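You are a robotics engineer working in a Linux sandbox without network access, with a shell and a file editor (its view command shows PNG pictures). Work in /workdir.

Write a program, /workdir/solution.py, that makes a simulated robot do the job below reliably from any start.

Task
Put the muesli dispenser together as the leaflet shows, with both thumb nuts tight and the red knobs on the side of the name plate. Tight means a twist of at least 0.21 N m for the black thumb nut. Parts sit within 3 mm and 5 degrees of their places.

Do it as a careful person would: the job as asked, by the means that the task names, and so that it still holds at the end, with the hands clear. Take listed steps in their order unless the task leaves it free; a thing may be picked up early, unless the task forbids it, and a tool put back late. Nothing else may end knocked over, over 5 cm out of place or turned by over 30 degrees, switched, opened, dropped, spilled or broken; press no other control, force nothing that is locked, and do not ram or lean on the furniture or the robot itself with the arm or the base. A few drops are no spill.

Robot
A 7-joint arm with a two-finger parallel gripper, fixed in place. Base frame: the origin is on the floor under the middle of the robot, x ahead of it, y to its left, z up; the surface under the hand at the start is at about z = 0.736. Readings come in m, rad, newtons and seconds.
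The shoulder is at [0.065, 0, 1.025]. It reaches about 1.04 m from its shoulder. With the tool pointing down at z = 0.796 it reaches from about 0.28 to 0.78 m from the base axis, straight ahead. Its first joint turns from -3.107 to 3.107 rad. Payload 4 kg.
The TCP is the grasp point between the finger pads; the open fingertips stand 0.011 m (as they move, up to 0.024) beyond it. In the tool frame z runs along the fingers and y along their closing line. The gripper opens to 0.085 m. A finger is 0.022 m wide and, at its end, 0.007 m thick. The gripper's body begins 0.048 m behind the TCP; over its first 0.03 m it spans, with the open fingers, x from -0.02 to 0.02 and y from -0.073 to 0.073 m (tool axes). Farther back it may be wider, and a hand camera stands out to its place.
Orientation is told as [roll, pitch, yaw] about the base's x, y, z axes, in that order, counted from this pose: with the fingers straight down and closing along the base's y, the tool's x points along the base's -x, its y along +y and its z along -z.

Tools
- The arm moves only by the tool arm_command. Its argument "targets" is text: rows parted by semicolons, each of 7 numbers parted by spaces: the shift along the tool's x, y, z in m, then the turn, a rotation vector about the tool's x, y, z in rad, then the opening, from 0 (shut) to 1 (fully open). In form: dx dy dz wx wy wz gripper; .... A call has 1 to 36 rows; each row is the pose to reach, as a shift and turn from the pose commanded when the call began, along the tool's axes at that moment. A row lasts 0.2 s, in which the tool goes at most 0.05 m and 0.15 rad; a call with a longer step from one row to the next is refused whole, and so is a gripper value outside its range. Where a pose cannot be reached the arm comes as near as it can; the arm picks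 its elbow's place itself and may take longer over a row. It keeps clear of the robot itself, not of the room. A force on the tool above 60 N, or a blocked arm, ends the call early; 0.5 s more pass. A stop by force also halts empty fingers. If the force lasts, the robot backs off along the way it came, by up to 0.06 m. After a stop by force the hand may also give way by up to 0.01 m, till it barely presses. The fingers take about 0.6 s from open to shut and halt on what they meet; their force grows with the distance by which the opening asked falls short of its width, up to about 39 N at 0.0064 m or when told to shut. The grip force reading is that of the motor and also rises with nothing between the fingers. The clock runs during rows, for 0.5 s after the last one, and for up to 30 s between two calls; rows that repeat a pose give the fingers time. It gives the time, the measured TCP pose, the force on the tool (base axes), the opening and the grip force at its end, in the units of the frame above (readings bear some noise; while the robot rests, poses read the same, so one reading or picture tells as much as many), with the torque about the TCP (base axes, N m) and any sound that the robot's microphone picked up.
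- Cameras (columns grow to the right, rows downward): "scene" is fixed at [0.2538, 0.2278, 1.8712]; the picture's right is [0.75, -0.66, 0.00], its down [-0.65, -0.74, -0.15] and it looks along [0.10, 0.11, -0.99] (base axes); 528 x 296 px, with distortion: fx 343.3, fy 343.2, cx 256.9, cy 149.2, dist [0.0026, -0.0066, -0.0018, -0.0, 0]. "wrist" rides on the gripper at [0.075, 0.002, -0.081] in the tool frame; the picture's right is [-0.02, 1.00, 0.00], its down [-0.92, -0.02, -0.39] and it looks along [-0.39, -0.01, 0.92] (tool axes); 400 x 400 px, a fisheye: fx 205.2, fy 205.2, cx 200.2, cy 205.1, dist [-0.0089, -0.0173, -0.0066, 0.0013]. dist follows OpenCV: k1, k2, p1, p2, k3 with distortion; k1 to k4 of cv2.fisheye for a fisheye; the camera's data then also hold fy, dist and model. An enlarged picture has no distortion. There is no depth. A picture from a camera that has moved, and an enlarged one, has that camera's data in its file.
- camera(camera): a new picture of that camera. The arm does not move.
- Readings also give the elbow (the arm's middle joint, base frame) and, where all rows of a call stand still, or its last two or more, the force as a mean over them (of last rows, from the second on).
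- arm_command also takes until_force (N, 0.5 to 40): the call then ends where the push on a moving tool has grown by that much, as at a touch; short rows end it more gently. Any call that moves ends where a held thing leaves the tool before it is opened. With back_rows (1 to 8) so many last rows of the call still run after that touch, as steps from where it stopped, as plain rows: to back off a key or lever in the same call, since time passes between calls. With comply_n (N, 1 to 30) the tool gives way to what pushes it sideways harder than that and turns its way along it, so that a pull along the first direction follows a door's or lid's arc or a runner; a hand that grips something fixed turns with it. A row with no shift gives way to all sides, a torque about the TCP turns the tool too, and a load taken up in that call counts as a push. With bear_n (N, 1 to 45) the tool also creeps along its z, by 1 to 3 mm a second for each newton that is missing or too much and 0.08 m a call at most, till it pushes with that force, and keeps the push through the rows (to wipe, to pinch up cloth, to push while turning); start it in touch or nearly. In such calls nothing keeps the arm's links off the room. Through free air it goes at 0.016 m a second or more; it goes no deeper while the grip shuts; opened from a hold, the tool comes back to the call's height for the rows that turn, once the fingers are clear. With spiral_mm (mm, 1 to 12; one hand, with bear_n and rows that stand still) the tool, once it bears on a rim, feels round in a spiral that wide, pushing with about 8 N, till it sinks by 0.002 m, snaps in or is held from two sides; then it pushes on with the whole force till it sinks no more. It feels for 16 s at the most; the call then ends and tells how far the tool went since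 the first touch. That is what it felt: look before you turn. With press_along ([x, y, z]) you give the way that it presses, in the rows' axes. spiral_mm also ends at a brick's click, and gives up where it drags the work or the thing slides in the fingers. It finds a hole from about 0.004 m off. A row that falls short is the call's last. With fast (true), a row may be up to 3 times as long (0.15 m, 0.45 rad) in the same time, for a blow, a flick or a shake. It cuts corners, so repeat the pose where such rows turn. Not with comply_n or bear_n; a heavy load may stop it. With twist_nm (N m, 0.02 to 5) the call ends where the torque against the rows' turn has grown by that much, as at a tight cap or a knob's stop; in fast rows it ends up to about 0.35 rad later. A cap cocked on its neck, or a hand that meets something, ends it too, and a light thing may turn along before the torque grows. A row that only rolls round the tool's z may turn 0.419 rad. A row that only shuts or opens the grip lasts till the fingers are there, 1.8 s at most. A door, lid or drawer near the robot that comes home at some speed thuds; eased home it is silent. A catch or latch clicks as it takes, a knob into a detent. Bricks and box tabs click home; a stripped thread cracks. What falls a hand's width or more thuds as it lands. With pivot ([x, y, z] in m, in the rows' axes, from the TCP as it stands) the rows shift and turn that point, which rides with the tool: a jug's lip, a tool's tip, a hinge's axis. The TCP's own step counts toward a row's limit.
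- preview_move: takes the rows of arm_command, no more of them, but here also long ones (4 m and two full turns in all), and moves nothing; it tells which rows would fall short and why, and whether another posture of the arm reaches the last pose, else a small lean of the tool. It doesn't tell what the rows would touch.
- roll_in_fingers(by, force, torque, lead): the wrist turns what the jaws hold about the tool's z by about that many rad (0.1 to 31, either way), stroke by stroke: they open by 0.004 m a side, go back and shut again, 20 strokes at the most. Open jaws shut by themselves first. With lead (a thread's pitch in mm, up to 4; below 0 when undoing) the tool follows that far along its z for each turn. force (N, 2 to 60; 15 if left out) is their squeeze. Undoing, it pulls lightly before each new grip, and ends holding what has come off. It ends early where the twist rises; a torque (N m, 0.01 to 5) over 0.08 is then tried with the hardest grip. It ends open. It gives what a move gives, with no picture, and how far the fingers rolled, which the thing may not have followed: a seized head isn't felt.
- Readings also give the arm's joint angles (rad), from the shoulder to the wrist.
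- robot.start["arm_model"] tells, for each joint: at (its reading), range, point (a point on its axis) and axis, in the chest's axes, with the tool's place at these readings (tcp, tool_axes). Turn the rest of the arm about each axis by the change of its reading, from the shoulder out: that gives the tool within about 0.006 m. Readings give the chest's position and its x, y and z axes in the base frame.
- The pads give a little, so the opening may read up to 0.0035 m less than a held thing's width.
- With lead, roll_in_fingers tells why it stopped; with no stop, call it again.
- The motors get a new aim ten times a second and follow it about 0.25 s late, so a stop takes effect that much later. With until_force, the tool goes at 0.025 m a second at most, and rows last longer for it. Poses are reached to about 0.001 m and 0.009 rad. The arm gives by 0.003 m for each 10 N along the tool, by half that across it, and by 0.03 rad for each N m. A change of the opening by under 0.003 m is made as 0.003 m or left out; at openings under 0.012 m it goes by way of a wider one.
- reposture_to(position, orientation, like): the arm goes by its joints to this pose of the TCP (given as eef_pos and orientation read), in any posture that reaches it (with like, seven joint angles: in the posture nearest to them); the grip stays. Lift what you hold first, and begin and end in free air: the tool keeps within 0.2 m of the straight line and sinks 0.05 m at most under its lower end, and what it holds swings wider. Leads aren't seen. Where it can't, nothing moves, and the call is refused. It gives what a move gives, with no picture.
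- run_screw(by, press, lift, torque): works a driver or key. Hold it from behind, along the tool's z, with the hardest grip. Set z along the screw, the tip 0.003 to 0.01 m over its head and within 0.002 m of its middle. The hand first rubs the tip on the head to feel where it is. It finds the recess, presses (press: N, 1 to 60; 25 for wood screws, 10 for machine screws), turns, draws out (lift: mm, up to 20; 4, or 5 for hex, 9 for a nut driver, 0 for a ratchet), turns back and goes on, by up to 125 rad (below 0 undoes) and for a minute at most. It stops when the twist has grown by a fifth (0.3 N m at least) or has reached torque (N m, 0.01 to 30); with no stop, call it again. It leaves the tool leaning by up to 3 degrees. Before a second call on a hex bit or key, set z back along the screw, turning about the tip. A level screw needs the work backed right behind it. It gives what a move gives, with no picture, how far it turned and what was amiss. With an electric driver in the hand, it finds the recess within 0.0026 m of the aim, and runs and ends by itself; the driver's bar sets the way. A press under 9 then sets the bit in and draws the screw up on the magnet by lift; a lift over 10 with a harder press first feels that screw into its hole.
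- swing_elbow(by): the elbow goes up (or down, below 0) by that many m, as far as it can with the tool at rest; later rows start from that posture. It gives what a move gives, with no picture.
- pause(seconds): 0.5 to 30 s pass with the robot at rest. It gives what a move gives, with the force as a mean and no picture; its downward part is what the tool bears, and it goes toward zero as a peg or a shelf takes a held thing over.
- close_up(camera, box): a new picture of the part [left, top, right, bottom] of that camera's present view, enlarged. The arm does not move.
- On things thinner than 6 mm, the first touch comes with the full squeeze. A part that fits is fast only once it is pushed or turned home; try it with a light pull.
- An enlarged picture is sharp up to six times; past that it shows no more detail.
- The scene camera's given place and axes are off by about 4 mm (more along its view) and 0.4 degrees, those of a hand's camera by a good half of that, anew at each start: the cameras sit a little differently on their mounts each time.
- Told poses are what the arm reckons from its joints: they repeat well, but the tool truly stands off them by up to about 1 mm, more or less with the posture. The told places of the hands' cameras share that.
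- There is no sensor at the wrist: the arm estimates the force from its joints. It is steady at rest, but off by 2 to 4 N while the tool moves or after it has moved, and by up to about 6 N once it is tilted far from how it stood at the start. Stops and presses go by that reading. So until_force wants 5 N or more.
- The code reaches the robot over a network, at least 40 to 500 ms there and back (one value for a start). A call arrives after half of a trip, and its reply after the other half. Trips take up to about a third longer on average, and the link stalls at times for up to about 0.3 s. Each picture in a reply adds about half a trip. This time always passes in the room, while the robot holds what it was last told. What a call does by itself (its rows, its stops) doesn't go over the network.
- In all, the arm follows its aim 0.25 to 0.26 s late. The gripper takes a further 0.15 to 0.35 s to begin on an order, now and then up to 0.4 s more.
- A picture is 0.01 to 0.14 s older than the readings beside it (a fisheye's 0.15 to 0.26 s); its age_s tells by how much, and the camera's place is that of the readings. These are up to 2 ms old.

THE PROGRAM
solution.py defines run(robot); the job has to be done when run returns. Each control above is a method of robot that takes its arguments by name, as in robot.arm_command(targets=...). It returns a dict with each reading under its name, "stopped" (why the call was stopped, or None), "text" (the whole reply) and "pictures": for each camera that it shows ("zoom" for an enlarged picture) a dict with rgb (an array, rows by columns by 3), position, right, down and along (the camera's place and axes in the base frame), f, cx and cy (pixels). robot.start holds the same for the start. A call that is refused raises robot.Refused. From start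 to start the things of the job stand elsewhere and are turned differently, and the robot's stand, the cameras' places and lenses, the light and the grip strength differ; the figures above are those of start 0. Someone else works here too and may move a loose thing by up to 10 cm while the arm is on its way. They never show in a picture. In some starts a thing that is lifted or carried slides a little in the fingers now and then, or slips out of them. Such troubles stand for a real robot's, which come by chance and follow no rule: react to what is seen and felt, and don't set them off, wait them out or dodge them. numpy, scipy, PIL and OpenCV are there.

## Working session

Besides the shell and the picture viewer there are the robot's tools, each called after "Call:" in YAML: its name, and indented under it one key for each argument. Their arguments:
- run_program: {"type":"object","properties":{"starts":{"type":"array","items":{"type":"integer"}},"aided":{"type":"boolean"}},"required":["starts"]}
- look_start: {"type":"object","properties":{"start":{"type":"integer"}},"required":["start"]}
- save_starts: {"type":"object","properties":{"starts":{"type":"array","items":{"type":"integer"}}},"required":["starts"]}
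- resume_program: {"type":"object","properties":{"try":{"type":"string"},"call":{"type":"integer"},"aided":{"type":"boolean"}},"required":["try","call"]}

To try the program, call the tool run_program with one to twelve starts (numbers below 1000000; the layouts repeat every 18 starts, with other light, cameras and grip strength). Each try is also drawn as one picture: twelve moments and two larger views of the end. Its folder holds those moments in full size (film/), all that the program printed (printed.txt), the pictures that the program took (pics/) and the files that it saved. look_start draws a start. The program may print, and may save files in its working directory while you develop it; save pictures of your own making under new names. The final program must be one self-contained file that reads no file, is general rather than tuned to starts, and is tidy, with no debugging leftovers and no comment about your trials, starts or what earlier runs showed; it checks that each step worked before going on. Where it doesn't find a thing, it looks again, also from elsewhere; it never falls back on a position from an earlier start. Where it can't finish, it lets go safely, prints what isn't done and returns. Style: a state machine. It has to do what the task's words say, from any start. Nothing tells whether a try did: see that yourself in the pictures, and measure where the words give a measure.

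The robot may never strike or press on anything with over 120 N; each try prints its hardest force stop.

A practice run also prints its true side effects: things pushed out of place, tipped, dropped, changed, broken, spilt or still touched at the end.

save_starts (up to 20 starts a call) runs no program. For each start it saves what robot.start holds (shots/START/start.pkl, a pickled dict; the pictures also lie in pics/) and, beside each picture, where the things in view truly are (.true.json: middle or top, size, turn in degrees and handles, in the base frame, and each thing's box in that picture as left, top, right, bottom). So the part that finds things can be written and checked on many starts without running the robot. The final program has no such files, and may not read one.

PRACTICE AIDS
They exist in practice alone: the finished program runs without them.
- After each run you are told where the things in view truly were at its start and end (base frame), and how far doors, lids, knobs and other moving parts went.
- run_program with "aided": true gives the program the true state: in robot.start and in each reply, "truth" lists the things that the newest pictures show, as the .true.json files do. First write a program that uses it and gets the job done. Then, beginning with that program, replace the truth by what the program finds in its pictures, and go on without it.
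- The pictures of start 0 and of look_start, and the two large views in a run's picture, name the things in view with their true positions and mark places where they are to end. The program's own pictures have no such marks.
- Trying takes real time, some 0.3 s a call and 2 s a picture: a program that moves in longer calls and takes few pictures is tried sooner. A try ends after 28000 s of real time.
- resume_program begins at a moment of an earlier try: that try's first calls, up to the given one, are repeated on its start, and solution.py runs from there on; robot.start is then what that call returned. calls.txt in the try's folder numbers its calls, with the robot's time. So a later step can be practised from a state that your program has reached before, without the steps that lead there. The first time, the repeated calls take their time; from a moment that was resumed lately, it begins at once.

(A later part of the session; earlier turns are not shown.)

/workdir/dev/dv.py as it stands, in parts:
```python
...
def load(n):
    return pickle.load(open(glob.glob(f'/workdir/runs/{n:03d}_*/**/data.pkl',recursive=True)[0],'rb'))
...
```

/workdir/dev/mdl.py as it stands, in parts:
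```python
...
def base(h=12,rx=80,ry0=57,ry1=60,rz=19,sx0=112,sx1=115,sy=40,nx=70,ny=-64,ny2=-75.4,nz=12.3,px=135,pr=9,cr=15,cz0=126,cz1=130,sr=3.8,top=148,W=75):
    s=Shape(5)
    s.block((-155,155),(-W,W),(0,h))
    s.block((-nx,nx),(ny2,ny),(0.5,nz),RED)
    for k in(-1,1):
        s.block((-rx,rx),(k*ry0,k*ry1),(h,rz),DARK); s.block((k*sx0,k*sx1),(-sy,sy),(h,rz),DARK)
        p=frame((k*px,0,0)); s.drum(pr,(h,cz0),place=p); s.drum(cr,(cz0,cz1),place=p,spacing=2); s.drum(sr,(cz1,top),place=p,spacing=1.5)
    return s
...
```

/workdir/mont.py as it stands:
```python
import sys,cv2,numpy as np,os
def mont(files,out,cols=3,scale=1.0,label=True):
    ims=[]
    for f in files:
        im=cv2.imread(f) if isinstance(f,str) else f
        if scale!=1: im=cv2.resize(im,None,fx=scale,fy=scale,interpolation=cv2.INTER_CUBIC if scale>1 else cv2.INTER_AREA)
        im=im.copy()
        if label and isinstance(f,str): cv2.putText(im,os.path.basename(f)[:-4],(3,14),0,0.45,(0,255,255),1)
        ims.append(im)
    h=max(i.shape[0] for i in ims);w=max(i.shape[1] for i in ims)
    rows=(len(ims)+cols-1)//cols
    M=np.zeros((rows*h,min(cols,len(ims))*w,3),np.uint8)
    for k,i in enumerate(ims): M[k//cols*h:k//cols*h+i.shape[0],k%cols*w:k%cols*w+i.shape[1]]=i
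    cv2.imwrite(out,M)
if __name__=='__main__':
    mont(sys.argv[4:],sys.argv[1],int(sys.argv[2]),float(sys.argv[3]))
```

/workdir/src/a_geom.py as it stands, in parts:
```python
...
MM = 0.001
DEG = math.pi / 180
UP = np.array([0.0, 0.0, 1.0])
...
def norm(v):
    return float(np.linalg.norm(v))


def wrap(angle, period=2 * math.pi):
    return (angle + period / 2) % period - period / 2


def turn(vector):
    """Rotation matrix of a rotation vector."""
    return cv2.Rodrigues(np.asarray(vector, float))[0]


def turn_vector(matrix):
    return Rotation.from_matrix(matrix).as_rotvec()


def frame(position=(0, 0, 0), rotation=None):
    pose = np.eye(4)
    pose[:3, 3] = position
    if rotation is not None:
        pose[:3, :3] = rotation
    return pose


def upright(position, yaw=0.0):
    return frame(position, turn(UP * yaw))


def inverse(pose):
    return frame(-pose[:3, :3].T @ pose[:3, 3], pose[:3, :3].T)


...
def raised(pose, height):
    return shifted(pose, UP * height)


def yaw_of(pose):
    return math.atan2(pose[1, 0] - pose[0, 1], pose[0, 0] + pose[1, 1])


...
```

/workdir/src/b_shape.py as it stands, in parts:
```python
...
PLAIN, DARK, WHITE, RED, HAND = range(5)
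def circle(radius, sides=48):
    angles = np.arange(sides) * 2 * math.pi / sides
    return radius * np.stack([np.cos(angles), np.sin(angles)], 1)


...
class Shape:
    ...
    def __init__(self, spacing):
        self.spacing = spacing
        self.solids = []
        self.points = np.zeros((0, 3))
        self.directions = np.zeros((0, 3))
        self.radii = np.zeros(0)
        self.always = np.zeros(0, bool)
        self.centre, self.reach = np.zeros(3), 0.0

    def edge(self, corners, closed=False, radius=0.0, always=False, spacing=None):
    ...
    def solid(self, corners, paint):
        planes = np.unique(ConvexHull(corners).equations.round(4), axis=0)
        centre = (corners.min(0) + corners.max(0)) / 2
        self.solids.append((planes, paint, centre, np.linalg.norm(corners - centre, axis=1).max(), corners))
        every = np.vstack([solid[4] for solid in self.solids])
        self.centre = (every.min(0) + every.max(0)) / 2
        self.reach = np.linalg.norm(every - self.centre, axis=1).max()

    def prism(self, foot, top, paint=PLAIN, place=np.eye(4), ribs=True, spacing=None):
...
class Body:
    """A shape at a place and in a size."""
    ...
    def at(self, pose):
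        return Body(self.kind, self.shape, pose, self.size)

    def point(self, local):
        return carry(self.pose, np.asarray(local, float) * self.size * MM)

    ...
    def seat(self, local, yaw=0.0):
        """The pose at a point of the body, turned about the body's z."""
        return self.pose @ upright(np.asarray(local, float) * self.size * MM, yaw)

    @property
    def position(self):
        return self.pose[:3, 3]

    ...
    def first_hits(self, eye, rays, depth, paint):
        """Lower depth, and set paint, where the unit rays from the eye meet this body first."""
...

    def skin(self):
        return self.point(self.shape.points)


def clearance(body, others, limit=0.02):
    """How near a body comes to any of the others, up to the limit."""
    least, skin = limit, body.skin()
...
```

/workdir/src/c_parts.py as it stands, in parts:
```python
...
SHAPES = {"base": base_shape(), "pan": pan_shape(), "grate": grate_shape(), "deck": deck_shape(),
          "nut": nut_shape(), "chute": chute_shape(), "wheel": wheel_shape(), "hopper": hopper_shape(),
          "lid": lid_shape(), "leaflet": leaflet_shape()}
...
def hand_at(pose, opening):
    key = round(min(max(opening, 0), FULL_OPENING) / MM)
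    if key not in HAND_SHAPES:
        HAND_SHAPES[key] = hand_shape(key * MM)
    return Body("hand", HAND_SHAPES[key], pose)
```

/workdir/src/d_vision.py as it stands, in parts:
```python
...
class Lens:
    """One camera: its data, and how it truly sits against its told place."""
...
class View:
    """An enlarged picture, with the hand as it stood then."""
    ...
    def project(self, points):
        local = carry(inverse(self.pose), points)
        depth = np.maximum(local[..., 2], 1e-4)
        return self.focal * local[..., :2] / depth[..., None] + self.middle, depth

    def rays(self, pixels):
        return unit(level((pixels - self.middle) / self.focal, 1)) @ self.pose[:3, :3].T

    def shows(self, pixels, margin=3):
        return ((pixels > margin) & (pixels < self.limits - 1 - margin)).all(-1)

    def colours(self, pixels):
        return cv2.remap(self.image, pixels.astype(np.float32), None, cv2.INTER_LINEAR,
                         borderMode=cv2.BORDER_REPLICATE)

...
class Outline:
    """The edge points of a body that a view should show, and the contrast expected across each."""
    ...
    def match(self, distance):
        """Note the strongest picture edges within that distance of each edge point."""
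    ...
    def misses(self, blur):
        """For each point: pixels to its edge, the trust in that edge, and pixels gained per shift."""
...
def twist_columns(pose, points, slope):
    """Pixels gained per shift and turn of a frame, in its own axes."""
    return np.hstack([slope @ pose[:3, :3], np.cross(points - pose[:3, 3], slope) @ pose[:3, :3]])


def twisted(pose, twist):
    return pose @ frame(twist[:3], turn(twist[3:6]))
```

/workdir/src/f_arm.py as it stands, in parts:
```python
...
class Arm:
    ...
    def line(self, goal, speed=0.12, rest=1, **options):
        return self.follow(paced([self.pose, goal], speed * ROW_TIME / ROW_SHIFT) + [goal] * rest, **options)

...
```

View /workdir/tmp/m.png

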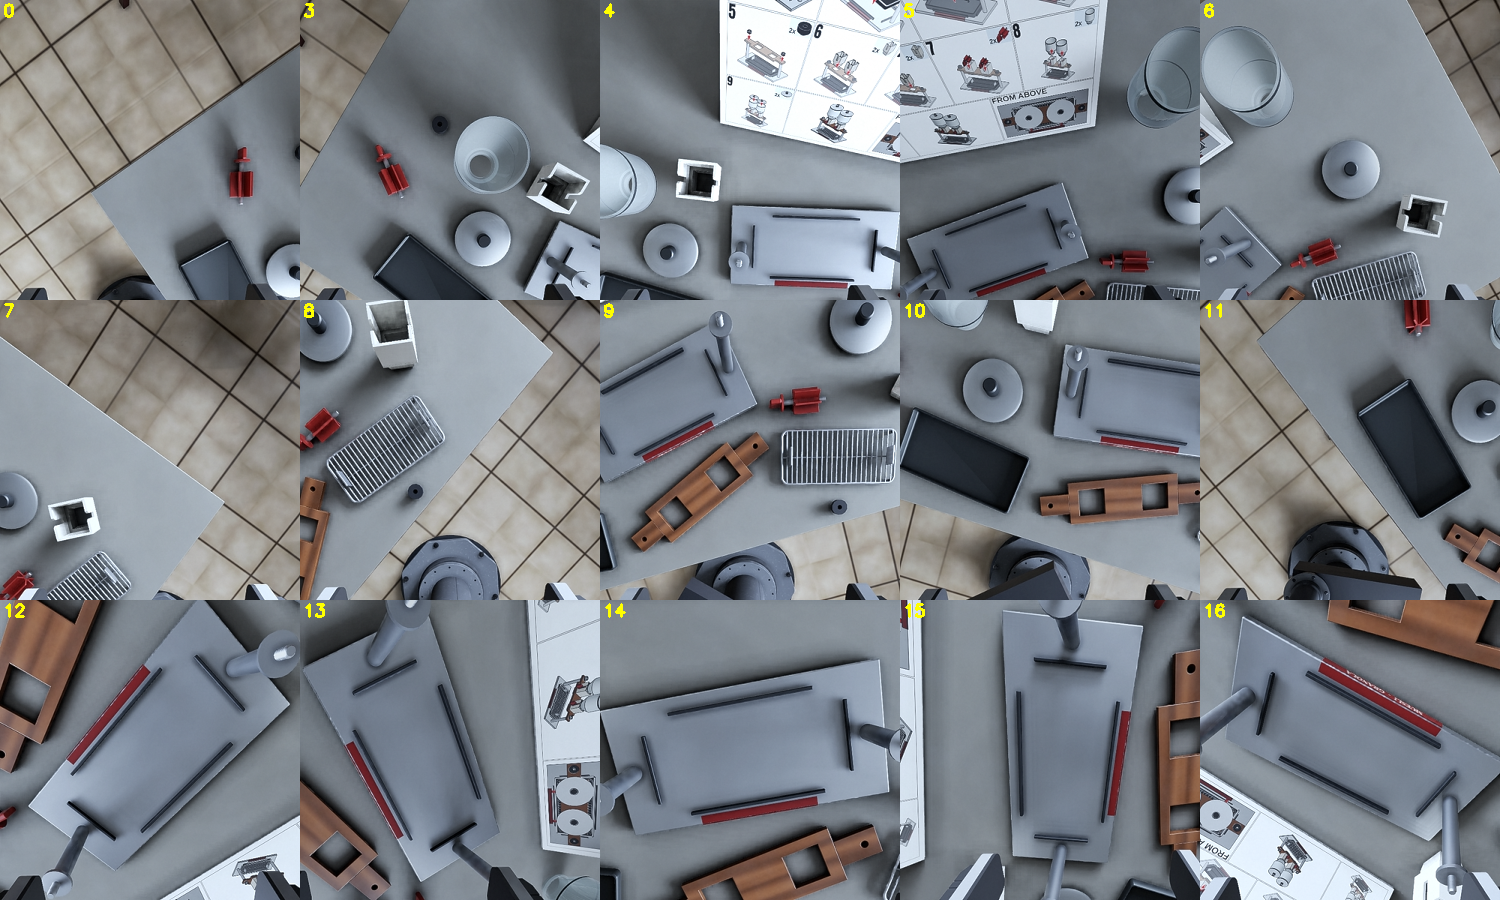

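```bash
cd /workdir && cat >> src/d_vision.py <<'EOF'


def narrowing(widest, finest):
    """Search distances for the rounds of a fit."""
    return np.geomspace(widest, finest, 2 + int(math.log(widest / finest) / 0.42))


def outlines_of(body, views, others, distance):
    outlines = [outline for outline in (Outline(view, body, others) for view in views) if len(outline) > 3]
    for outline in outlines:
        outline.match(distance)
    return outlines


class Fit:
    """A body drawn onto the edges in some views, and the share of its outline that was found there.

    The body may shift along and turn about the axes of a frame, and grow, by about the seven freedoms.
    """

    def __init__(self, body, views, others, about, freedom, widest=5 * MM, finest=1 * MM):
        self.body = body = body.at(body.pose)
        self.share, self.count = 0.0, 0
        rider, moved = inverse(about) @ body.pose, np.zeros(7)
        stiffness = np.diag(np.maximum(freedom, 1e-7) ** -2.0)
        for distance in narrowing(widest, finest):
            outlines = outlines_of(body, views, others, distance)
            for _ in range(3 if outlines else 0):
                normal, pull, trusts = stiffness.copy(), -stiffness @ moved, []
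                for outline in outlines:
                    points, gaps, trust, spread, slope = outline.misses(distance * 0.4)
                    growth = ((points - body.position) * slope).sum(1) / body.size
                    columns = np.column_stack([twist_columns(about, points, slope), growth])
                    weighted = columns.T * (0.5 * trust / spread ** 2)
                    normal, pull = normal + weighted @ columns, pull + weighted @ gaps
                    trusts.extend(trust)
                step = np.linalg.solve(normal, pull)
                about, moved = twisted(about, step), moved + step
                body.pose, body.size = about @ rider, body.size + step[6]
                self.share, self.count = float(np.mean(np.array(trusts) > 0.12)), len(trusts)


def calibrate(lens, bodies, views, others):
    """Find how the camera sits, and the common size and table height of bodies seen from several sides."""
    first_view = 8 + 3 * len(bodies)
    freedom = np.concatenate([[3 * MM] * 3, [0.005] * 3, [0.05, 0.01], [0.01, 0.01, 0.1] * len(bodies),
                              ([0.35 * MM] * 3 + [0.001] * 3) * len(views)])
    moved = np.zeros(len(freedom))
    moved[:6] = *lens.error[:3, 3], *turn_vector(lens.error[:3, :3])
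    for distance in narrowing(12 * MM, 0.7 * MM):
        outlines = [outline for body in bodies for outline in
                    outlines_of(body, views, [b for b in bodies + others if b is not body], distance)]
        for _ in range(4):
            normal, pull = np.diag(freedom ** -2), -moved / freedom ** 2
            for outline in outlines:
                body, view = outline.body, outline.view
                points, gaps, trust, spread, slope = outline.misses(distance * 0.4)
                camera = -twist_columns(view.pose, points, slope)
                own = twist_columns(frame(body.position), points, slope)
                growth = ((points - body.position) * slope).sum(1) / body.size
                columns = np.column_stack([camera, growth, own[:, [2, 0, 1, 5]], camera])
                index = np.r_[0:8, 8 + 3 * bodies.index(body) + np.arange(3),
                              first_view + 6 * views.index(view) + np.arange(6)]
                weighted = columns.T * (0.5 * trust / spread ** 2)
                normal[np.ix_(index, index)] += weighted @ columns
                pull[index] += weighted @ gaps
            step = np.linalg.solve(normal, pull)
            moved += step
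            lens.error = twisted(lens.error, step)
            for body, (x, y, yaw) in zip(bodies, step[8:first_view].reshape(-1, 3)):
                body.pose = frame(body.position + (x, y, step[7]), turn(UP * yaw) @ body.pose[:3, :3])
                body.size += step[6]
            for view, twist in zip(views, step[first_view:].reshape(-1, 6)):
                view.told = twisted(view.told, twist)
EOF
cat > src/e_search.py <<'EOF'


# -------------------------------------------------------------------- search

CELL, LAYER, BINS = 2.5 * MM, 6 * MM, 16


def edge_channels(image):
    """Edge strength by direction: toward lighter, toward redder, and of either sign."""
    light = image.mean(2) + 25
    redness = (image[..., 0] - image[..., 1:].mean(2)) / light
    off = wrap(np.arange(256) * 2 * math.pi / 256 - np.arange(BINS)[:, None] * 2 * math.pi / BINS)
    lobes = np.clip(1.5 - np.abs(off) / (18 * DEG), 0, 1).astype(np.float32)
    channels = []
    for field, half in ((np.log(light), 0.25), (redness, 0.1), (np.log(light), 0.06)):
        slopes = [cv2.Sobel(field, cv2.CV_32F, dx, 1 - dx, scale=0.25) for dx in (1, 0)]
        size, angle = cv2.cartToPolar(*slopes)
        size = np.maximum(size - 0.03, 0)
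        channels.append(lobes[:, (angle * 128 / math.pi).astype(int) % 256] * (255 * size / (size + half)))
    channels[2] = channels[2].reshape(2, BINS // 2, *light.shape).max(0)
    spread = [cv2.dilate(channel.astype(np.uint8), np.ones((3, 3))) for channel in np.concatenate(channels)]
    return np.array([cv2.GaussianBlur(channel, (0, 0), 1.0) for channel in spread])


class Sheet:
    """The edges in a view, redrawn as if the camera looked straight down."""

    def __init__(self, view, table):
        self.eye = view.pose[:3, 3]
        self.step = CELL / 2 / (self.eye[2] - table)
        corners = view.rays(np.array([(0, 0), (1, 0), (0, 1), (1, 1)]) * view.limits)
        corners = np.clip(corners[:, :2] / np.maximum(-corners[:, 2:], 0.1), -1, 1)
        self.low = corners.min(0)
        across = np.stack(np.meshgrid(*[np.arange(a, b + self.step, self.step)
                                        for a, b in zip(self.low, corners.max(0))]), -1)
        pixels = view.project(self.eye + np.dstack([across, -np.ones(across.shape[:2])]))[0]
        self.channels = edge_channels(view.colours(pixels))
        sparse = pixels[::4, ::4]
        free = view.first_hits(sparse.reshape(-1, 2), [view.hand])[1].reshape(sparse.shape[:2]) != HAND
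        free = cv2.resize(cv2.erode(free.astype(np.uint8), np.ones((5, 5))), pixels.shape[1::-1])
        self.weight = (free * view.shows(pixels) * np.exp(-(across ** 2).sum(2) / 0.12)).astype(np.float32)


class Chart:
    """Edges over a part of the table, gathered from several views for any height."""

    def __init__(self, views, table, middle, radius):
        self.table, self.layers = table, {}
        self.sheets = [Sheet(view, table) for view in views]
        self.axes = [np.arange(value - radius, value + radius, CELL) for value in middle[:2]]
        self.cells = len(self.axes[1]), len(self.axes[0])

    def layer(self, number):
        if number not in self.layers:
            total = np.zeros((BINS * 5 // 2, *self.cells), np.float32)
            weights = np.full(self.cells, 1e-9, np.float32)
            for sheet in self.sheets:
                drop = max(sheet.eye[2] - self.table - number * LAYER, 0.01)
                x, y = [np.rint(((axis - eye) / drop - low) / sheet.step).astype(int)
                        for axis, eye, low in zip(self.axes, sheet.eye, sheet.low)]
                rows = slice(*np.searchsorted(y, (0, sheet.weight.shape[0])))
                columns = slice(*np.searchsorted(x, (0, sheet.weight.shape[1])))
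                weight = sheet.weight[y[rows]][:, x[columns]]
                total[:, rows, columns] += sheet.channels[:, y[rows]][:, :, x[columns]] * weight
                weights[rows, columns] += weight
            self.layers[number] = (total / weights).astype(np.uint8)
        return self.layers[number]

    def scores(self, points, bins, lighter, redder):
        """For each cell, how well edge points agree with the chart when set off from that cell."""
        signed = (bins + BINS // 2 * (lighter + redder < 0)) % BINS
        channels = np.where(lighter != 0, signed, np.where(redder != 0, BINS + signed, 2 * BINS + bins % (BINS // 2)))
        total, (height, width) = np.zeros(self.cells, np.uint16), self.cells
        for (x, y, z), channel in zip(np.rint(points / (CELL, CELL, LAYER)).astype(int), channels):
            if abs(x) < width and abs(y) < height:
                total[max(-y, 0):height - y, max(-x, 0):width - x] += \
                    self.layer(z)[channel, max(y, 0):height + y, max(x, 0):width + x]
        return total / np.float32(255 * len(points))

    def places(self, body, yaws, count, taken):
        """The likeliest places for a body that is given resting at the origin, best first."""
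        above = {"rgb": np.zeros((600, 600, 3)), "position": 2 * UP, "right": (1, 0, 0), "down": (0, -1, 0),
                 "along": -UP, "f": 2000, "cx": 300, "cy": 300}
        outline = Outline(View(above, Lens("above", above), hand_at(frame(9 * UP), 0)), body, [])
        points = body.point(outline.local)
        pick = np.flatnonzero(points[:, 2] < 0.15)
        pick = np.random.default_rng(0).permutation(pick)
        pick = pick[np.argsort(np.arange(len(pick)) / (1 + 2 * np.abs(outline.lighter + outline.redder)[pick]))][:90]
        angles = np.arctan2(-outline.normals[pick, 1], outline.normals[pick, 0])
        best, best_yaw = np.zeros(self.cells, np.float32), np.zeros(self.cells, np.float32)
        for yaw in yaws:
            bins = np.rint((angles + yaw) * BINS / (2 * math.pi)).astype(int)
            scores = self.scores(points[pick] @ turn(UP * yaw).T, bins, outline.lighter[pick], outline.redder[pick])
            best_yaw[scores > best] = yaw
            best = np.maximum(best, scores)
        for other in taken:
            cells = (other.corners()[:, :2] - (self.axes[0][0], self.axes[1][0])) / CELL
            cv2.fillConvexPoly(best, cv2.convexHull(cells.astype(np.int32)), 0)
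        found = []
        for _ in range(count):
            row, column = np.unravel_index(best.argmax(), best.shape)
            pose = upright((self.axes[0][column], self.axes[1][row], self.table), best_yaw[row, column])
            found.append((float(best[row, column]), body.at(pose @ body.pose)))
            cv2.circle(best, (int(column), int(row)), 4, 0, -1)
        return found
EOF
python3 - <<'EOF'
import re
p='/workdir/src/b_shape.py'; s=open(p).read()
s=s.replace('''    def skin(self):
        return self.point(self.shape.points)
''','''    def skin(self):
        return self.point(self.shape.points)

    def corners(self):
        return self.point(self.shape.corners)
''')
s=s.replace('''        every = np.vstack([solid[4] for solid in self.solids])
        self.centre = (every.min(0) + every.max(0)) / 2
        self.reach = np.linalg.norm(every - self.centre, axis=1).max()
''','''        self.corners = np.vstack([solid[4] for solid in self.solids])
        self.centre = (self.corners.min(0) + self.corners.max(0)) / 2
        self.reach = np.linalg.norm(self.corners - self.centre, axis=1).max()
''')
s=s.replace('''        self.centre, self.reach = np.zeros(3), 0.0
''','''        self.corners, self.centre, self.reach = np.zeros((0, 3)), np.zeros(3), 0.0
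''')
open(p,'w').write(s)
EOF
cat > dev/lib.py <<'EOF'
import glob,pickle,sys,time,os
os.environ.setdefault('OPENBLAS_NUM_THREADS','1')
sys.path.insert(0,'/workdir')
from mont import mont
for f in sorted(glob.glob('/workdir/src/*.py')): exec(compile(open(f).read(),f,'exec'))
np.set_printoptions(suppress=True,precision=3,linewidth=200)
def overlay(v,bodies,others=(),k=1.5,dist=0.001):
    im=cv2.resize(v.image[:,:,::-1].astype('u1'),None,fx=k,fy=k,interpolation=cv2.INTER_CUBIC)
    for b in bodies:
        ol=Outline(v,b,[o for o in list(bodies)+list(others) if o is not b])
        if len(ol):
            ol.match(dist); P,g,t,sp,_=ol.misses(dist*0.4)
            for u,tt in zip(v.project(P)[0],t): cv2.circle(im,tuple(int(x) for x in ((u+0.5)*k-0.5)*8),8,(0,200,0) if tt>0.12 else (255,0,255),-1,cv2.LINE_AA,3)
    return im
def truth_body(t,size=None,z0=None):
    k=t['name'].split()[-1]; L=dict(base=310,pan=220,grate=208,deck=306,chute=58,wheel=41,hopper=100,lid=104,nut=28)[k]
    b=Body(k,SHAPES[k],upright([*t['centre'][:2],z0 or t['foot_top_z'][0]],t['yaw']*DEG),size or t['size'][0]/L/MM)
    if k=='wheel': b.pose=b.seat((0,13,18.3))
    return b
EOF
cat > dev/det.py <<'EOF'
from lib import *
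PERIOD=dict(base=360,pan=180,grate=180,deck=180,nut=0,chute=180,wheel=360,hopper=0,lid=0,leaflet=360)
def resting(kind,size):
    b=Body(kind,SHAPES[kind],frame(),size); return b.at(raised(b.pose,-b.corners()[:,2].min()))
def best_views(views,b,n=3):
    vs=[v for v in views if v.shows(v.project(b.skin()[::5])[0]).mean()>0.25]
    return sorted(vs,key=lambda v:norm((v.pose[:3,3]-b.centre)[:2]))[:n]
def find(chart,views,kind,size,count,taken,free=(0,0)):
    b=resting(kind,size); r=np.linalg.norm(b.corners()[:,:2],axis=1).max()
    yaws=np.arange(0,max(PERIOD[kind]*DEG,1e-6),0.005/r)
    out=[]
    for sc,c in chart.places(b,yaws,count,taken):
        f=Fit(c,best_views(views,c,4 if free[1] else 2),taken,frame(c.position),[.005,.005,free[0],0,0,.1,free[1]],8*MM if free[1] else 5*MM,2*MM)
        out.append((sc,f))
    return out
for n in sys.argv[1:]:
    D=pickle.load(open(glob.glob(f'/workdir/runs/00[67]_start{n}/data.pkl')[0],'rb')); lens=Lens('wrist',{})
    V=lambda tag:[View(p,lens,hand_at(p['tool'],p['width'])) for p in D['pics'] if p['tag']==tag]
    views=V('survey'); T=[truth_body(t) for t in D['truth']]; t0=time.time()
    mid=np.mean([v.pose[:3,3] for v in views],0)
    chart=Chart(views,0.741,mid,0.62)
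    def rep(kind,out):
        print(' ',kind,' '.join('%s%.2f/%.2f'%('*' if any(t.kind==kind and norm((t.position-f.body.position)[:2])<0.005 and (not PERIOD[kind] or abs(wrap(yaw_of(t.pose)-yaw_of(f.body.pose),PERIOD[kind]*DEG))<0.06) for t in T) else '',sc,f.share) for sc,f in out),'t%.0f'%(time.time()-t0))
    out=find(chart,views,'base',0.96,3,[],(0.008,0.04)); rep('base',out); base=max(out,key=lambda o:o[1].share)[1].body
    calibrate(lens,[base],V('cal')+best_views(views,base,4),[])
    print(n,'size %.4f true %.4f'%(base.size,T[0].size),(base.position-T[0].position)*1e3,lens.error[:3,3]*1e3,turn_vector(lens.error[:3,:3])*1e3,'t%.0f'%(time.time()-t0))
    chart=Chart(views,base.position[2],mid,0.62); taken=[base]
    for kind,c in (('leaflet',1),('deck',1),('pan',1),('grate',1),('hopper',2),('lid',2),('chute',2),('wheel',2),('nut',2)):
        out=find(chart,views,kind,base.size if kind!='leaflet' else 0.97,c+3,taken,(0,0.04) if kind=='leaflet' else (0,0)); rep(kind,out)
        for sc,f in sorted(out,key=lambda o:-o[0]-o[1].share)[:c]: taken.append(f.body)
    mont([overlay(v,taken,k=1,dist=0.002) for v in views],f'/workdir/tmp/det{n}.png',5)
EOF
cd dev && python3 det.py 0 1 11
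```

```text
  base 0.38/0.83 0.36/0.72 0.27/0.57 t4
0 size 0.9978 true 0.9968 [-0.412  0.044  0.56 ] [0.797 3.937 0.081] [-4.048  2.623 -0.625] t5
  leaflet 0.53/0.82 0.46/0.82 0.38/0.78 0.37/0.72 t11
  deck *0.52/0.98 *0.28/0.98 0.27/0.53 0.26/0.55 t12
  pan *0.52/0.90 0.46/0.69 0.42/0.65 0.40/0.56 t13
  grate *0.74/0.95 0.68/0.71 0.66/0.74 0.61/0.70 t13
  hopper *0.65/0.88 *0.60/0.92 0.38/0.30 0.36/0.40 0.34/0.25 t14
  lid *0.57/0.92 *0.54/0.88 0.26/0.26 0.21/0.20 0.20/0.30 t14
  chute *0.63/0.91 *0.62/0.89 0.57/0.47 0.52/0.56 0.50/0.22 t15
  wheel *0.62/0.90 *0.56/0.86 0.41/0.59 0.36/0.49 0.36/0.47 t16
  nut *0.43/0.89 *0.38/0.84 0.23/0.42 0.21/0.55 0.21/0.41 t16
  base *0.45/0.80 0.33/0.53 *0.31/0.75 t5
1 size 0.9753 true 0.9806 [-0.234 -0.75   1.015] [-0.114  1.956  1.667] [4.684 0.881 3.292] t5
  leaflet 0.42/0.81 0.38/0.69 0.34/0.67 0.34/0.65 t11
  deck *0.46/0.90 0.26/0.63 0.24/0.56 *0.23/0.68 t12
  pan *0.42/0.79 0.36/0.56 0.35/0.56 0.34/0.52 t13
  grate *0.74/0.97 0.69/0.85 0.66/0.81 0.62/0.76 t14
  hopper *0.70/0.85 *0.63/0.81 0.40/0.34 *0.37/0.32 0.35/0.19 t14
  lid *0.62/0.94 *0.61/0.94 0.23/0.26 0.23/0.30 0.22/0.23 t14
  chute 0.69/0.94 *0.62/0.80 0.54/0.45 0.53/0.69 0.52/0.68 t15
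  wheel *0.64/0.90 *0.60/0.88 0.45/0.48 0.44/0.54 0.39/0.61 t16
  nut *0.43/0.83 *0.38/0.86 0.20/0.30 0.20/0.43 0.20/0.14 t16
  base *0.40/0.74 *0.32/0.65 0.30/0.38 t7
11 size 0.9330 true 0.9323 [-0.192 -0.649 -0.3  ] [-0.296  2.501 -1.081] [ 2.828  6.533 -1.282] t8
  leaflet 0.44/0.99 0.33/0.84 0.32/0.69 0.32/0.49 t15
  deck *0.48/0.96 0.28/0.60 0.27/0.58 0.24/0.49 t15
  pan *0.58/0.84 0.55/0.81 0.48/0.72 0.47/0.62 t16
  grate *0.58/0.72 0.55/0.59 0.54/0.59 0.50/0.60 t17
  hopper *0.48/0.76 0.36/0.30 0.35/0.42 0.34/0.31 0.33/0.22 t17
  lid *0.46/0.81 *0.46/0.82 0.24/0.25 0.23/0.14 0.22/0.45 t18
  chute *0.69/0.93 *0.63/0.91 0.49/0.70 0.49/0.44 0.45/0.34 t18
  wheel *0.60/0.88 *0.54/0.84 0.42/0.50 0.37/0.42 0.35/0.27 t20
  nut *0.45/0.85 *0.42/0.86 0.23/0.00 0.23/0.34 0.21/0.47 t20
```

```bash
cd /workdir/dev && (python3 det.py 2 3 5 7 8 > ../tmp/a.txt & python3 det.py 9 13 15 16 > ../tmp/b.txt; wait; cat ../tmp/a.txt ../tmp/b.txt | awk '{ if ($2=="size") print; else if ($1=="hopper"||$1=="lid"||$1=="chute"||$1=="wheel"||$1=="nut") printf "%s %s %s %s%s", $1,$2,$3,$4,($1=="nut"?"\n":" | "); else printf "%s %s %s | ",$1,$2,$3}')
```

```text
base *0.44/0.74 *0.33/0.67 | 2 size 0.9571 true 0.9613 [0.183 0.237 0.914] [-1.727  0.954  0.491] [-0.619  2.059 -0.91 ] t7
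leaflet 0.50/1.00 0.35/0.75 | deck *0.45/0.96 0.24/0.61 | pan *0.45/0.72 0.40/0.68 | grate *0.63/0.72 0.56/0.63 | hopper *0.68/0.85 *0.51/0.75 0.40/0.29 | lid *0.53/0.85 *0.45/0.81 0.24/0.30 | chute *0.72/0.84 0.68/0.74 0.57/0.54 | wheel *0.60/0.88 *0.59/0.82 0.40/0.49 | nut *0.35/0.80 *0.35/0.81 0.22/0.37
base 0.54/0.71 0.32/0.40 | 3 size 0.9489 true 0.9484 [0.796 0.557 0.924] [ 0.784  2.911 -1.222] [-3.234  2.928 -1.413] t6
leaflet 0.49/0.84 0.44/0.78 | deck *0.47/0.97 0.24/0.63 | pan *0.50/0.85 *0.46/0.86 | grate *0.79/0.96 0.73/0.88 | hopper *0.73/0.86 *0.63/0.76 0.42/0.45 | lid *0.58/0.92 *0.56/0.93 *0.27/0.45 | chute *0.72/0.91 *0.71/0.86 0.59/0.50 | wheel *0.66/0.95 *0.60/0.93 0.50/0.56 | nut *0.44/0.85 *0.37/0.85 0.20/0.47
base *0.55/0.85 0.32/0.61 | 5 size 0.9471 true 0.9484 [0.231 0.124 0.241] [-3.367 -0.223  0.776] [ 3.453  2.437 -2.315] t7
leaflet 0.39/0.76 0.35/0.85 | deck *0.47/0.97 0.25/0.55 | pan *0.52/0.78 0.47/0.73 | grate *0.73/0.92 0.66/0.82 | hopper *0.74/0.81 *0.64/0.87 0.45/0.52 | lid *0.58/0.89 *0.57/0.89 0.23/0.00 | chute *0.67/0.82 0.62/0.50 0.61/0.60 | wheel *0.68/0.85 *0.59/0.87 0.47/0.54 | nut *0.39/0.84 *0.31/0.72 0.25/0.00
base 0.41/0.65 0.40/0.74 | 9 size 0.9896 true 0.9871 [ 0.77  -0.189  1.302] [0.921 2.533 4.035] [-5.689 -2.132 -1.774] t6
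leaflet 0.52/0.96 0.46/0.96 | deck *0.49/0.92 0.28/0.62 | pan *0.44/0.73 0.38/0.64 | grate *0.67/0.87 0.62/0.83 | hopper *0.65/0.87 *0.47/0.74 0.36/0.31 | lid *0.54/0.90 *0.50/0.89 0.21/0.29 | chute *0.65/0.77 0.65/0.70 0.56/0.47 | wheel *0.59/0.85 *0.54/0.81 *0.43/0.81 | nut *0.35/0.76 *0.29/0.77 0.18/0.45
base *0.44/0.85 *0.41/0.82 | 13 size 0.9880 true 0.9935 [-0.143  0.273  1.45 ] [1.083 2.184 5.947] [-0.547 -2.629  1.023] t7
leaflet 0.42/0.92 0.36/0.88 | deck *0.52/0.97 0.29/0.60 | pan *0.57/0.93 0.53/0.95 | grate *0.71/0.83 0.66/0.75 | hopper *0.64/0.87 *0.62/0.88 0.36/0.51 | lid *0.57/0.97 *0.51/0.90 *0.24/0.84 | chute *0.71/0.80 *0.64/0.82 *0.55/0.71 | wheel *0.61/0.89 *0.58/0.90 0.41/0.52 | nut *0.46/0.88 *0.44/0.85 0.26/0.00
base *0.38/0.81 *0.38/0.82 | 15 size 0.9268 true 0.9258 [-0.305  0.682 -0.316] [ 0.185 -0.833 -0.102] [4.164 2.914 0.507] t7
leaflet 0.52/1.00 0.36/0.77 | deck *0.49/0.97 0.27/0.59 | pan *0.53/0.76 0.48/0.75 | grate *0.64/0.84 0.60/0.75 | hopper *0.70/0.87 *0.60/0.79 0.40/0.37 | lid *0.56/0.92 *0.48/0.85 0.23/0.20 | chute *0.75/0.94 *0.70/0.54 0.56/0.38 | wheel *0.61/0.93 *0.52/0.80 0.46/0.55 | nut *0.41/0.84 *0.40/0.85 0.24/0.41
base 0.47/0.76 0.33/0.54 | 16 size 0.9230 true 0.9226 [-0.276  0.518  0.599] [-0.127  4.648  2.753] [-0.772  2.214  0.333] t6
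leaflet 0.49/1.00 0.35/0.55 | deck *0.50/0.98 0.26/0.60 | pan *0.50/0.83 0.44/0.73 | grate *0.67/0.88 0.65/0.83 | hopper *0.59/0.74 *0.49/0.69 0.43/0.34 | lid *0.57/0.94 *0.55/0.92 0.26/0.21 | chute *0.69/0.95 *0.67/0.92 0.51/0.55 | wheel *0.59/0.91 *0.58/0.92 0.43/0.57 | nut *0.48/0.93 *0.47/0.87 0.26/0.52Traceback (most recent call last):
  File "/workdir/dev/det.py", line 19, in <module>
    views=V('survey'); T=[truth_body(t) for t in D['truth']]; t0=time.time()
                          ~~~~~~~~~~^^^
  File "/workdir/dev/lib.py", line 16, in truth_body
    k=t['name'].split()[-1]; L=dict(base=310,pan=220,grate=208,deck=306,chute=58,wheel=41,hopper=100,lid=104,nut=28)[k]
                               ~~~~~~~~~~~~~~~~~~~~~~~~~~~~~~~~~~~~~~~~~~~~~~~~~~~~~~~~~~~~~~~~~~~~~~~~~~~~~~~~~~~~~^^^
KeyError: 'leaflet'
```

View /workdir/tmp/det1.png

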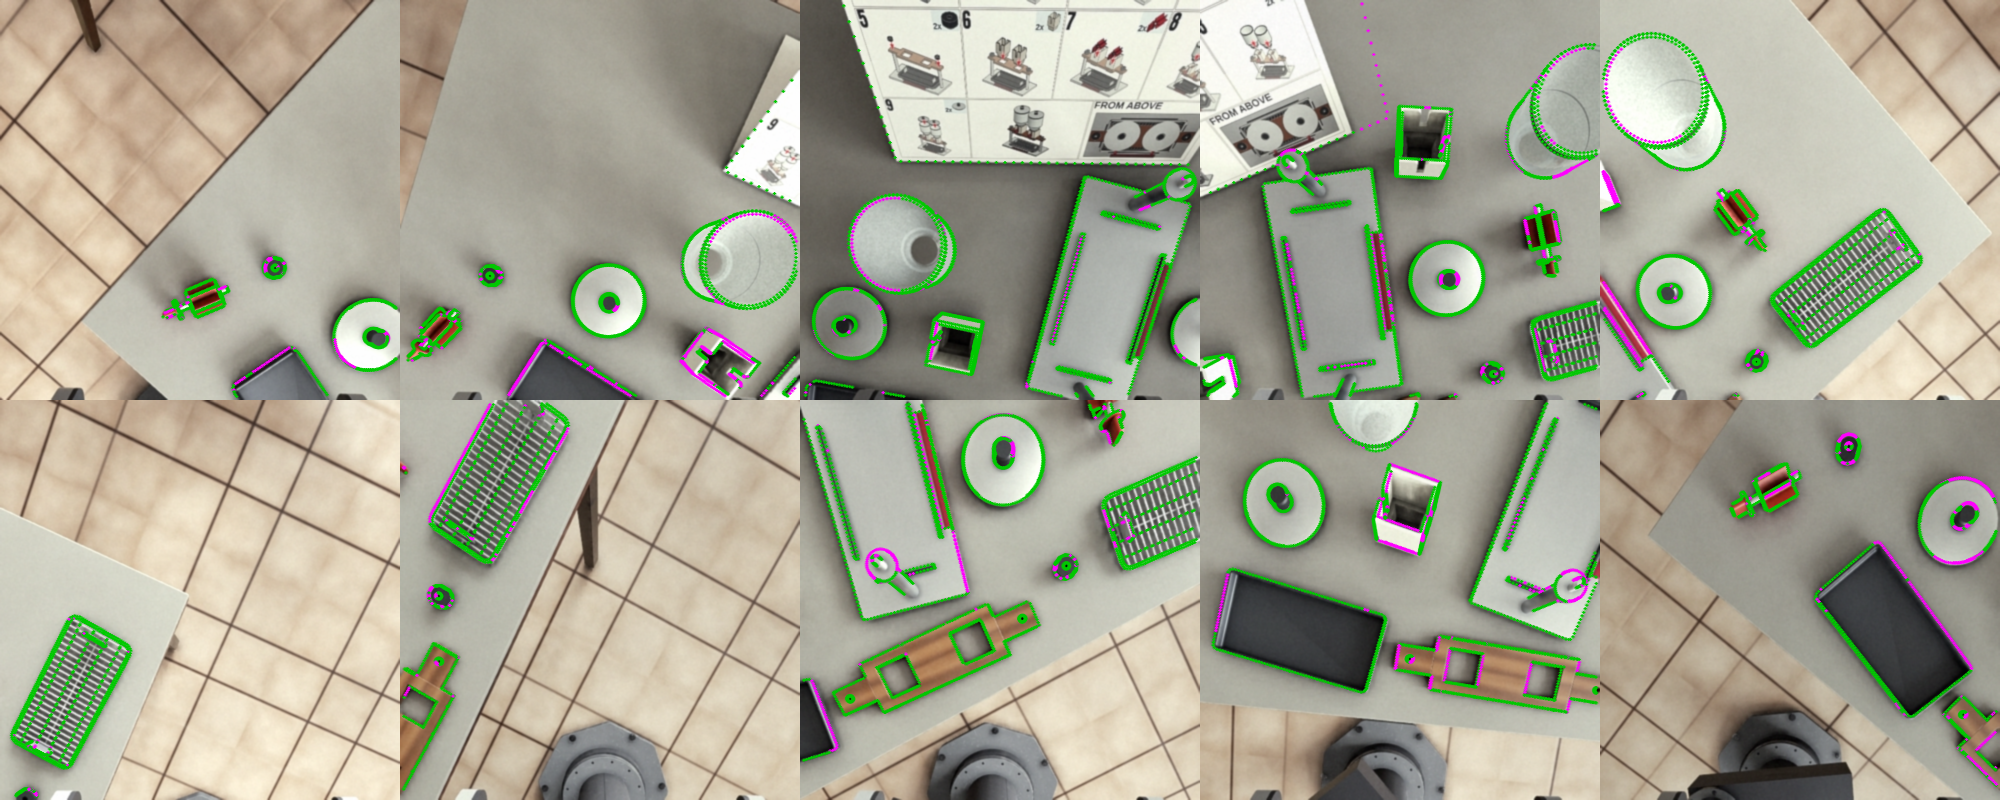

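```bash
cd /workdir/dev && grep -h -A12 -i '"name": ".*leaflet' ../shots/*/pics/*.true.json | tr -d ' \n' | sed 's/"name"/\n/g' | cut -c1-150 | sort -u | head; echo; python3 - <<'EOF'
from lib import *
import json
names=set()
for f in glob.glob('/workdir/runs/00[67]_*/data.pkl'):
    D=pickle.load(open(f,'rb')); L=None
    for p in D['pics']:
        for t in p['truth'] or []:
            names.add(t['name'])
            if 'leaf' in t['name']: L=t
    print(f[18:-9],L and (L['size'],L['yaw']),D['truth'][0]['size'][0],D['truth'][0]['yaw'])
print(names)
D=pickle.load(open('/workdir/runs/005_start5/data.pkl','rb'))
idx=[i for i,p in enumerate(D['pics']) if p['tag']=='pan']
mont([D['pics'][i]['rgb'][:,:,::-1] for i in idx[:8]],'/workdir/tmp/m.png',4,0.8)
EOF
```

```text
:"blackthumbnut","centre":[0.305,0.499,0.755],"size":[0.027,0.027,0.015],"yaw":73.0,"tilt":0,"foot_top_z":[0.748,0.763],"box":[128,144,136,150]},{
:"blackthumbnut","centre":[0.305,0.499,0.755],"size":[0.027,0.027,0.015],"yaw":73.0,"tilt":0,"foot_top_z":[0.748,0.763],"box":[385,93,397,109]},{
:"blackthumbnut","centre":[0.481,0.625,0.748],"size":[0.026,0.026,0.015],"yaw":-139.0,"tilt":0,"foot_top_z":[0.74,0.755],"box":[323,160,334,172]},{
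:"blackthumbnut","centre":[0.481,0.625,0.748],"size":[0.026,0.026,0.015],"yaw":-139.0,"tilt":0,"foot_top_z":[0.74,0.755]},{
:"blackthumbnut","centre":[0.617,-0.389,0.755],"size":[0.027,0.027,0.015],"yaw":-119.0,"tilt":0,"foot_top_z":[0.748,0.763],"box":[372,190,380,197]},{
:"blackthumbnut","centre":[0.617,-0.389,0.755],"size":[0.027,0.027,0.015],"yaw":-119.0,"tilt":0,"foot_top_z":[0.748,0.763],"box":[81,200,90,209]},{
:"blackthumbnut","centre":[0.68,-0.526,0.74],"size":[0.026,0.026,0.015],"yaw":173.0,"tilt":0,"foot_top_z":[0.733,0.748],"box":[319,51,326,58]},{
:"blackthumbnut","centre":[0.68,-0.526,0.74],"size":[0.026,0.026,0.015],"yaw":173.0,"tilt":0,"foot_top_z":[0.733,0.748],"box":[96,227,107,237]},{
:"blackthumbnut","centre":[0.716,0.178,0.74],"size":[0.026,0.026,0.015],"yaw":178.0,"tilt":0,"foot_top_z":[0.733,0.748],"box":[135,96,143,103]},{
:"blackthumbnut","centre":[0.716,0.178,0.74],"size":[0.026,0.026,0.015],"yaw":178.0,"tilt":0,"foot_top_z":[0.733,0.748],"box":[355,242,364,252]},{

start1 ([0.389, 0.179, 0.246], -46.0) 0.304 31.0
start11 ([0.432, 0.198, 0.273], -62.0) 0.289 -62.0
start16 ([0.445, 0.204, 0.281], -36.0) 0.286 -43.0
start9 ([0.453, 0.208, 0.286], -80.0) 0.306 -74.0
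start5 ([0.455, 0.208, 0.287], -79.0) 0.294 -86.0
start8 ([0.43, 0.197, 0.272], -48.0) 0.289 -45.0
start2 ([0.434, 0.199, 0.274], -98.0) 0.298 -103.0
start13 ([0.446, 0.205, 0.282], -105.0) 0.308 -112.0
start3 ([0.394, 0.181, 0.249], -58.0) 0.294 -86.0
start15 ([0.432, 0.198, 0.273], -40.0) 0.287 -36.0
start0 ([0.429, 0.197, 0.271], -43.0) 0.309 -33.0
start7 ([0.449, 0.206, 0.284], -99.0) 0.287 80.0
{'black thumb nut', 'muesli dispenser leaflet', 'crumb pan', 'muesli dispenser base', 'portion chute', 'dispenser deck', 'wire grate', 'paddle wheel', 'muesli hopper', 'muesli hopper lid'}
```

View /workdir/tmp/m.png

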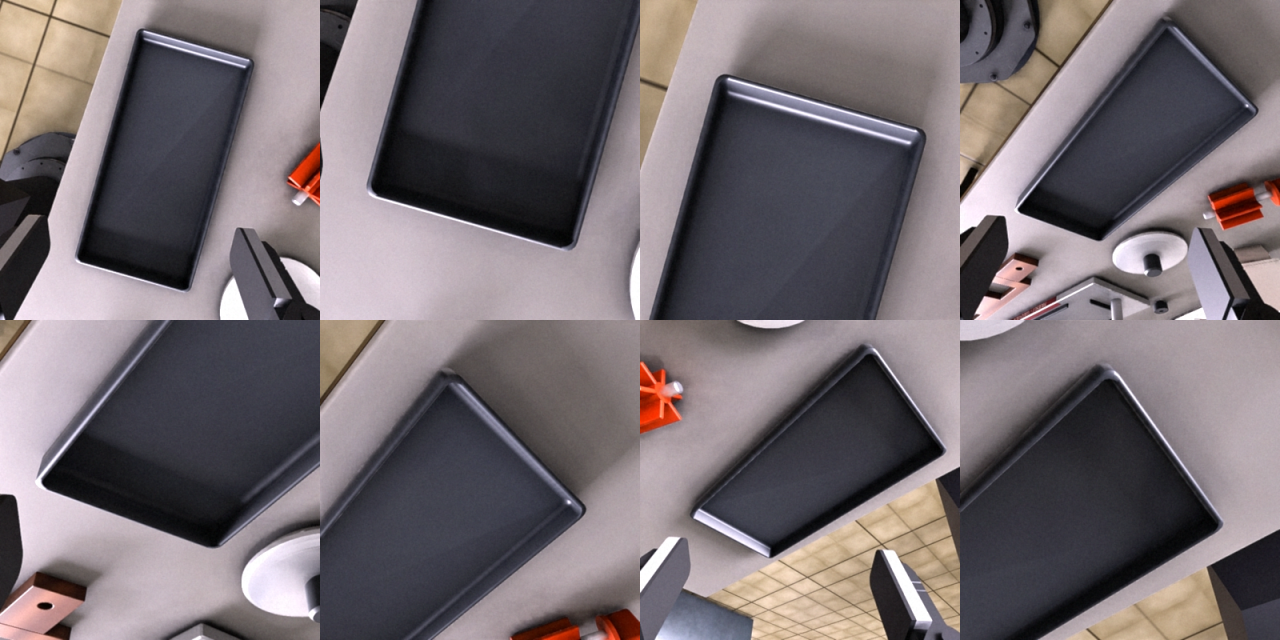

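```bash
cd /workdir/dev && sed -i 's/lid=104,nut=28)/lid=104,nut=28,leaflet=455)/' lib.py && python3 - <<'EOF'
src=open('det.py').read().split('for n in sys.argv')[0]; exec(src)
for n in (0,3,9,16,7,8):
    D=pickle.load(open(glob.glob(f'/workdir/runs/00[67]_start{n}/data.pkl')[0],'rb')); lens=Lens('wrist',{})
    V=lambda tag:[View(p,lens,hand_at(p['tool'],p['width'])) for p in D['pics'] if p['tag']==tag]
    views=V('survey'); T=[truth_body(t) for t in D['truth']]
    chart=Chart(views,0.741,np.mean([v.pose[:3,3] for v in views],0),0.62)
    for sc,f in find(chart,views,'base',0.96,3,[],(0.008,0.04)): print(n,round(sc,2),round(f.share,2),(f.body.position-T[0].position)*1e3,round(wrap(yaw_of(f.body.pose)-yaw_of(T[0].pose))/DEG,1),round(f.body.size-T[0].size,3))
EOF
```

```text
0 0.38 0.83 [ 1.531  6.272 -0.717] -0.0 0.004
0 0.36 0.72 [4.006 4.765 0.567] -0.2 -0.002
0 0.27 0.57 [-7.359 12.207  0.249] -0.1 -0.001
3 0.54 0.71 [ 4.32   4.247 -2.805] 0.3 0.009
3 0.32 0.4 [ 1.159 46.824 -2.261] 0.0 0.007
3 0.31 0.45 [ 4.866 -4.063 -2.019] 0.2 0.011
9 0.41 0.65 [ 7.13  -0.709  6.179] 0.3 -0.002
9 0.4 0.74 [5.783 3.113 6.287] 0.3 0.001
9 0.3 0.5 [ 10.359 -12.939   6.261] 0.3 0.005
16 0.47 0.76 [1.927 5.193 2.804] 0.4 0.01
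16 0.33 0.54 [6.82  1.075 3.414] 0.4 -0.001
16 0.33 0.47 [-4.699 11.286 12.531] 0.4 0.013
7 0.39 0.76 [ 0.66   2.372 -0.711] 0.1 0.001
7 0.35 0.75 [ 0.776  2.554 -0.615] -0.1 0.002
7 0.26 0.41 [ 6.879 36.16   6.162] -0.2 0.011
8 0.47 0.68 [ 2.581  2.953 -0.356] -0.2 0.006
8 0.35 0.6 [ 0.358  4.993 -0.322] -0.4 0.01
8 0.32 0.41 [-25.667  31.236   0.529] -0.4 0.009
```

```bash
cd /workdir/dev && cat > fing.py <<'EOF'
from lib import *
ims=[];ims2=[]
for n in (0,5,9,13,15):
    D=pickle.load(open(glob.glob(f'/workdir/runs/00[67]_start{n}/data.pkl')[0],'rb')); lens=Lens('wrist',{})
    V=lambda tag:[View(p,lens,hand_at(p['tool'],p['width'])) for p in D['pics'] if p['tag']==tag]
    T=[truth_body(t) for t in D['truth'] if 'leaf' not in t['name']]; p0=T[0].position.copy(); s0=T[0].size
    for t in T: t.size=s0
    calibrate(lens,T[:1],V('cal'),[]); e1=lens.error[:3,3]*1e3; a=(T[0].position-p0)[2]*1e3,T[0].size-s0
    for t in T[1:]: t.size=T[0].size; t.pose=raised(t.pose,a[0]/1e3)
    t0=time.time(); calibrate(lens,[t for t in T if t.kind in('base','deck','lid','chute')],V('cal')+V('survey'),[t for t in T if t.kind not in('base','deck','lid','chute')])
    print(n,e1,np.array(a),'|',lens.error[:3,3]*1e3,np.array([(T[0].position-p0)[2]*1e3,T[0].size-s0]),time.time()-t0,[p['width'] for p in D['pics'] if p['tag']=='finger'])
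    for v,L in zip(V('finger'),(ims,ims2)):
        h=v.hand; v.hand=hand_at(frame(9*UP),0); im=np.ascontiguousarray(v.image[:,:,::-1].astype('u1'))
        for s in h.shape.solids[:2]:
            c=v.project(h.point(s[4]))[0]
            for i,j in ((0,1),(4,5),(0,4),(1,5),(4,7),(5,6),(0,3)): cv2.line(im,tuple((c[i]*8).astype(int)),tuple((c[j]*8).astype(int)),(0,255,0),1,cv2.LINE_AA,3)
        L.append(im[60:] if L is ims else im[60:])
mont(ims+ims2,'/workdir/tmp/m.png',5,0.9)
EOF
python3 fing.py
```

```text
0 [1.1   4.408 0.867] [ 1.03  -0.002] | [ 0.749  4.621 -0.144] [0.871 0.001] 4.016697883605957 [0.0853, 0.0]
5 [-3.471 -0.45   1.074] [ 0.091 -0.002] | [-3.27   0.286 -1.165] [0.645 0.004] 4.8261027336120605 [0.0851, 0.0]
9 [1.126 2.883 4.323] [1.132 0.002] | [1.29  3.266 3.81 ] [1.5   0.003] 5.110643148422241 [0.0851, 0.0]
13 [1.383 2.475 4.665] [ 1.267 -0.001] | [1.331 2.845 4.174] [ 1.693 -0.002] 5.783302545547485 [0.0852, 0.0]
15 [ 0.533 -0.26  -0.602] [0.562 0.001] | [ 0.619 -0.603 -0.795] [0.328 0.001] 5.452761173248291 [0.0852, 0.0]
```

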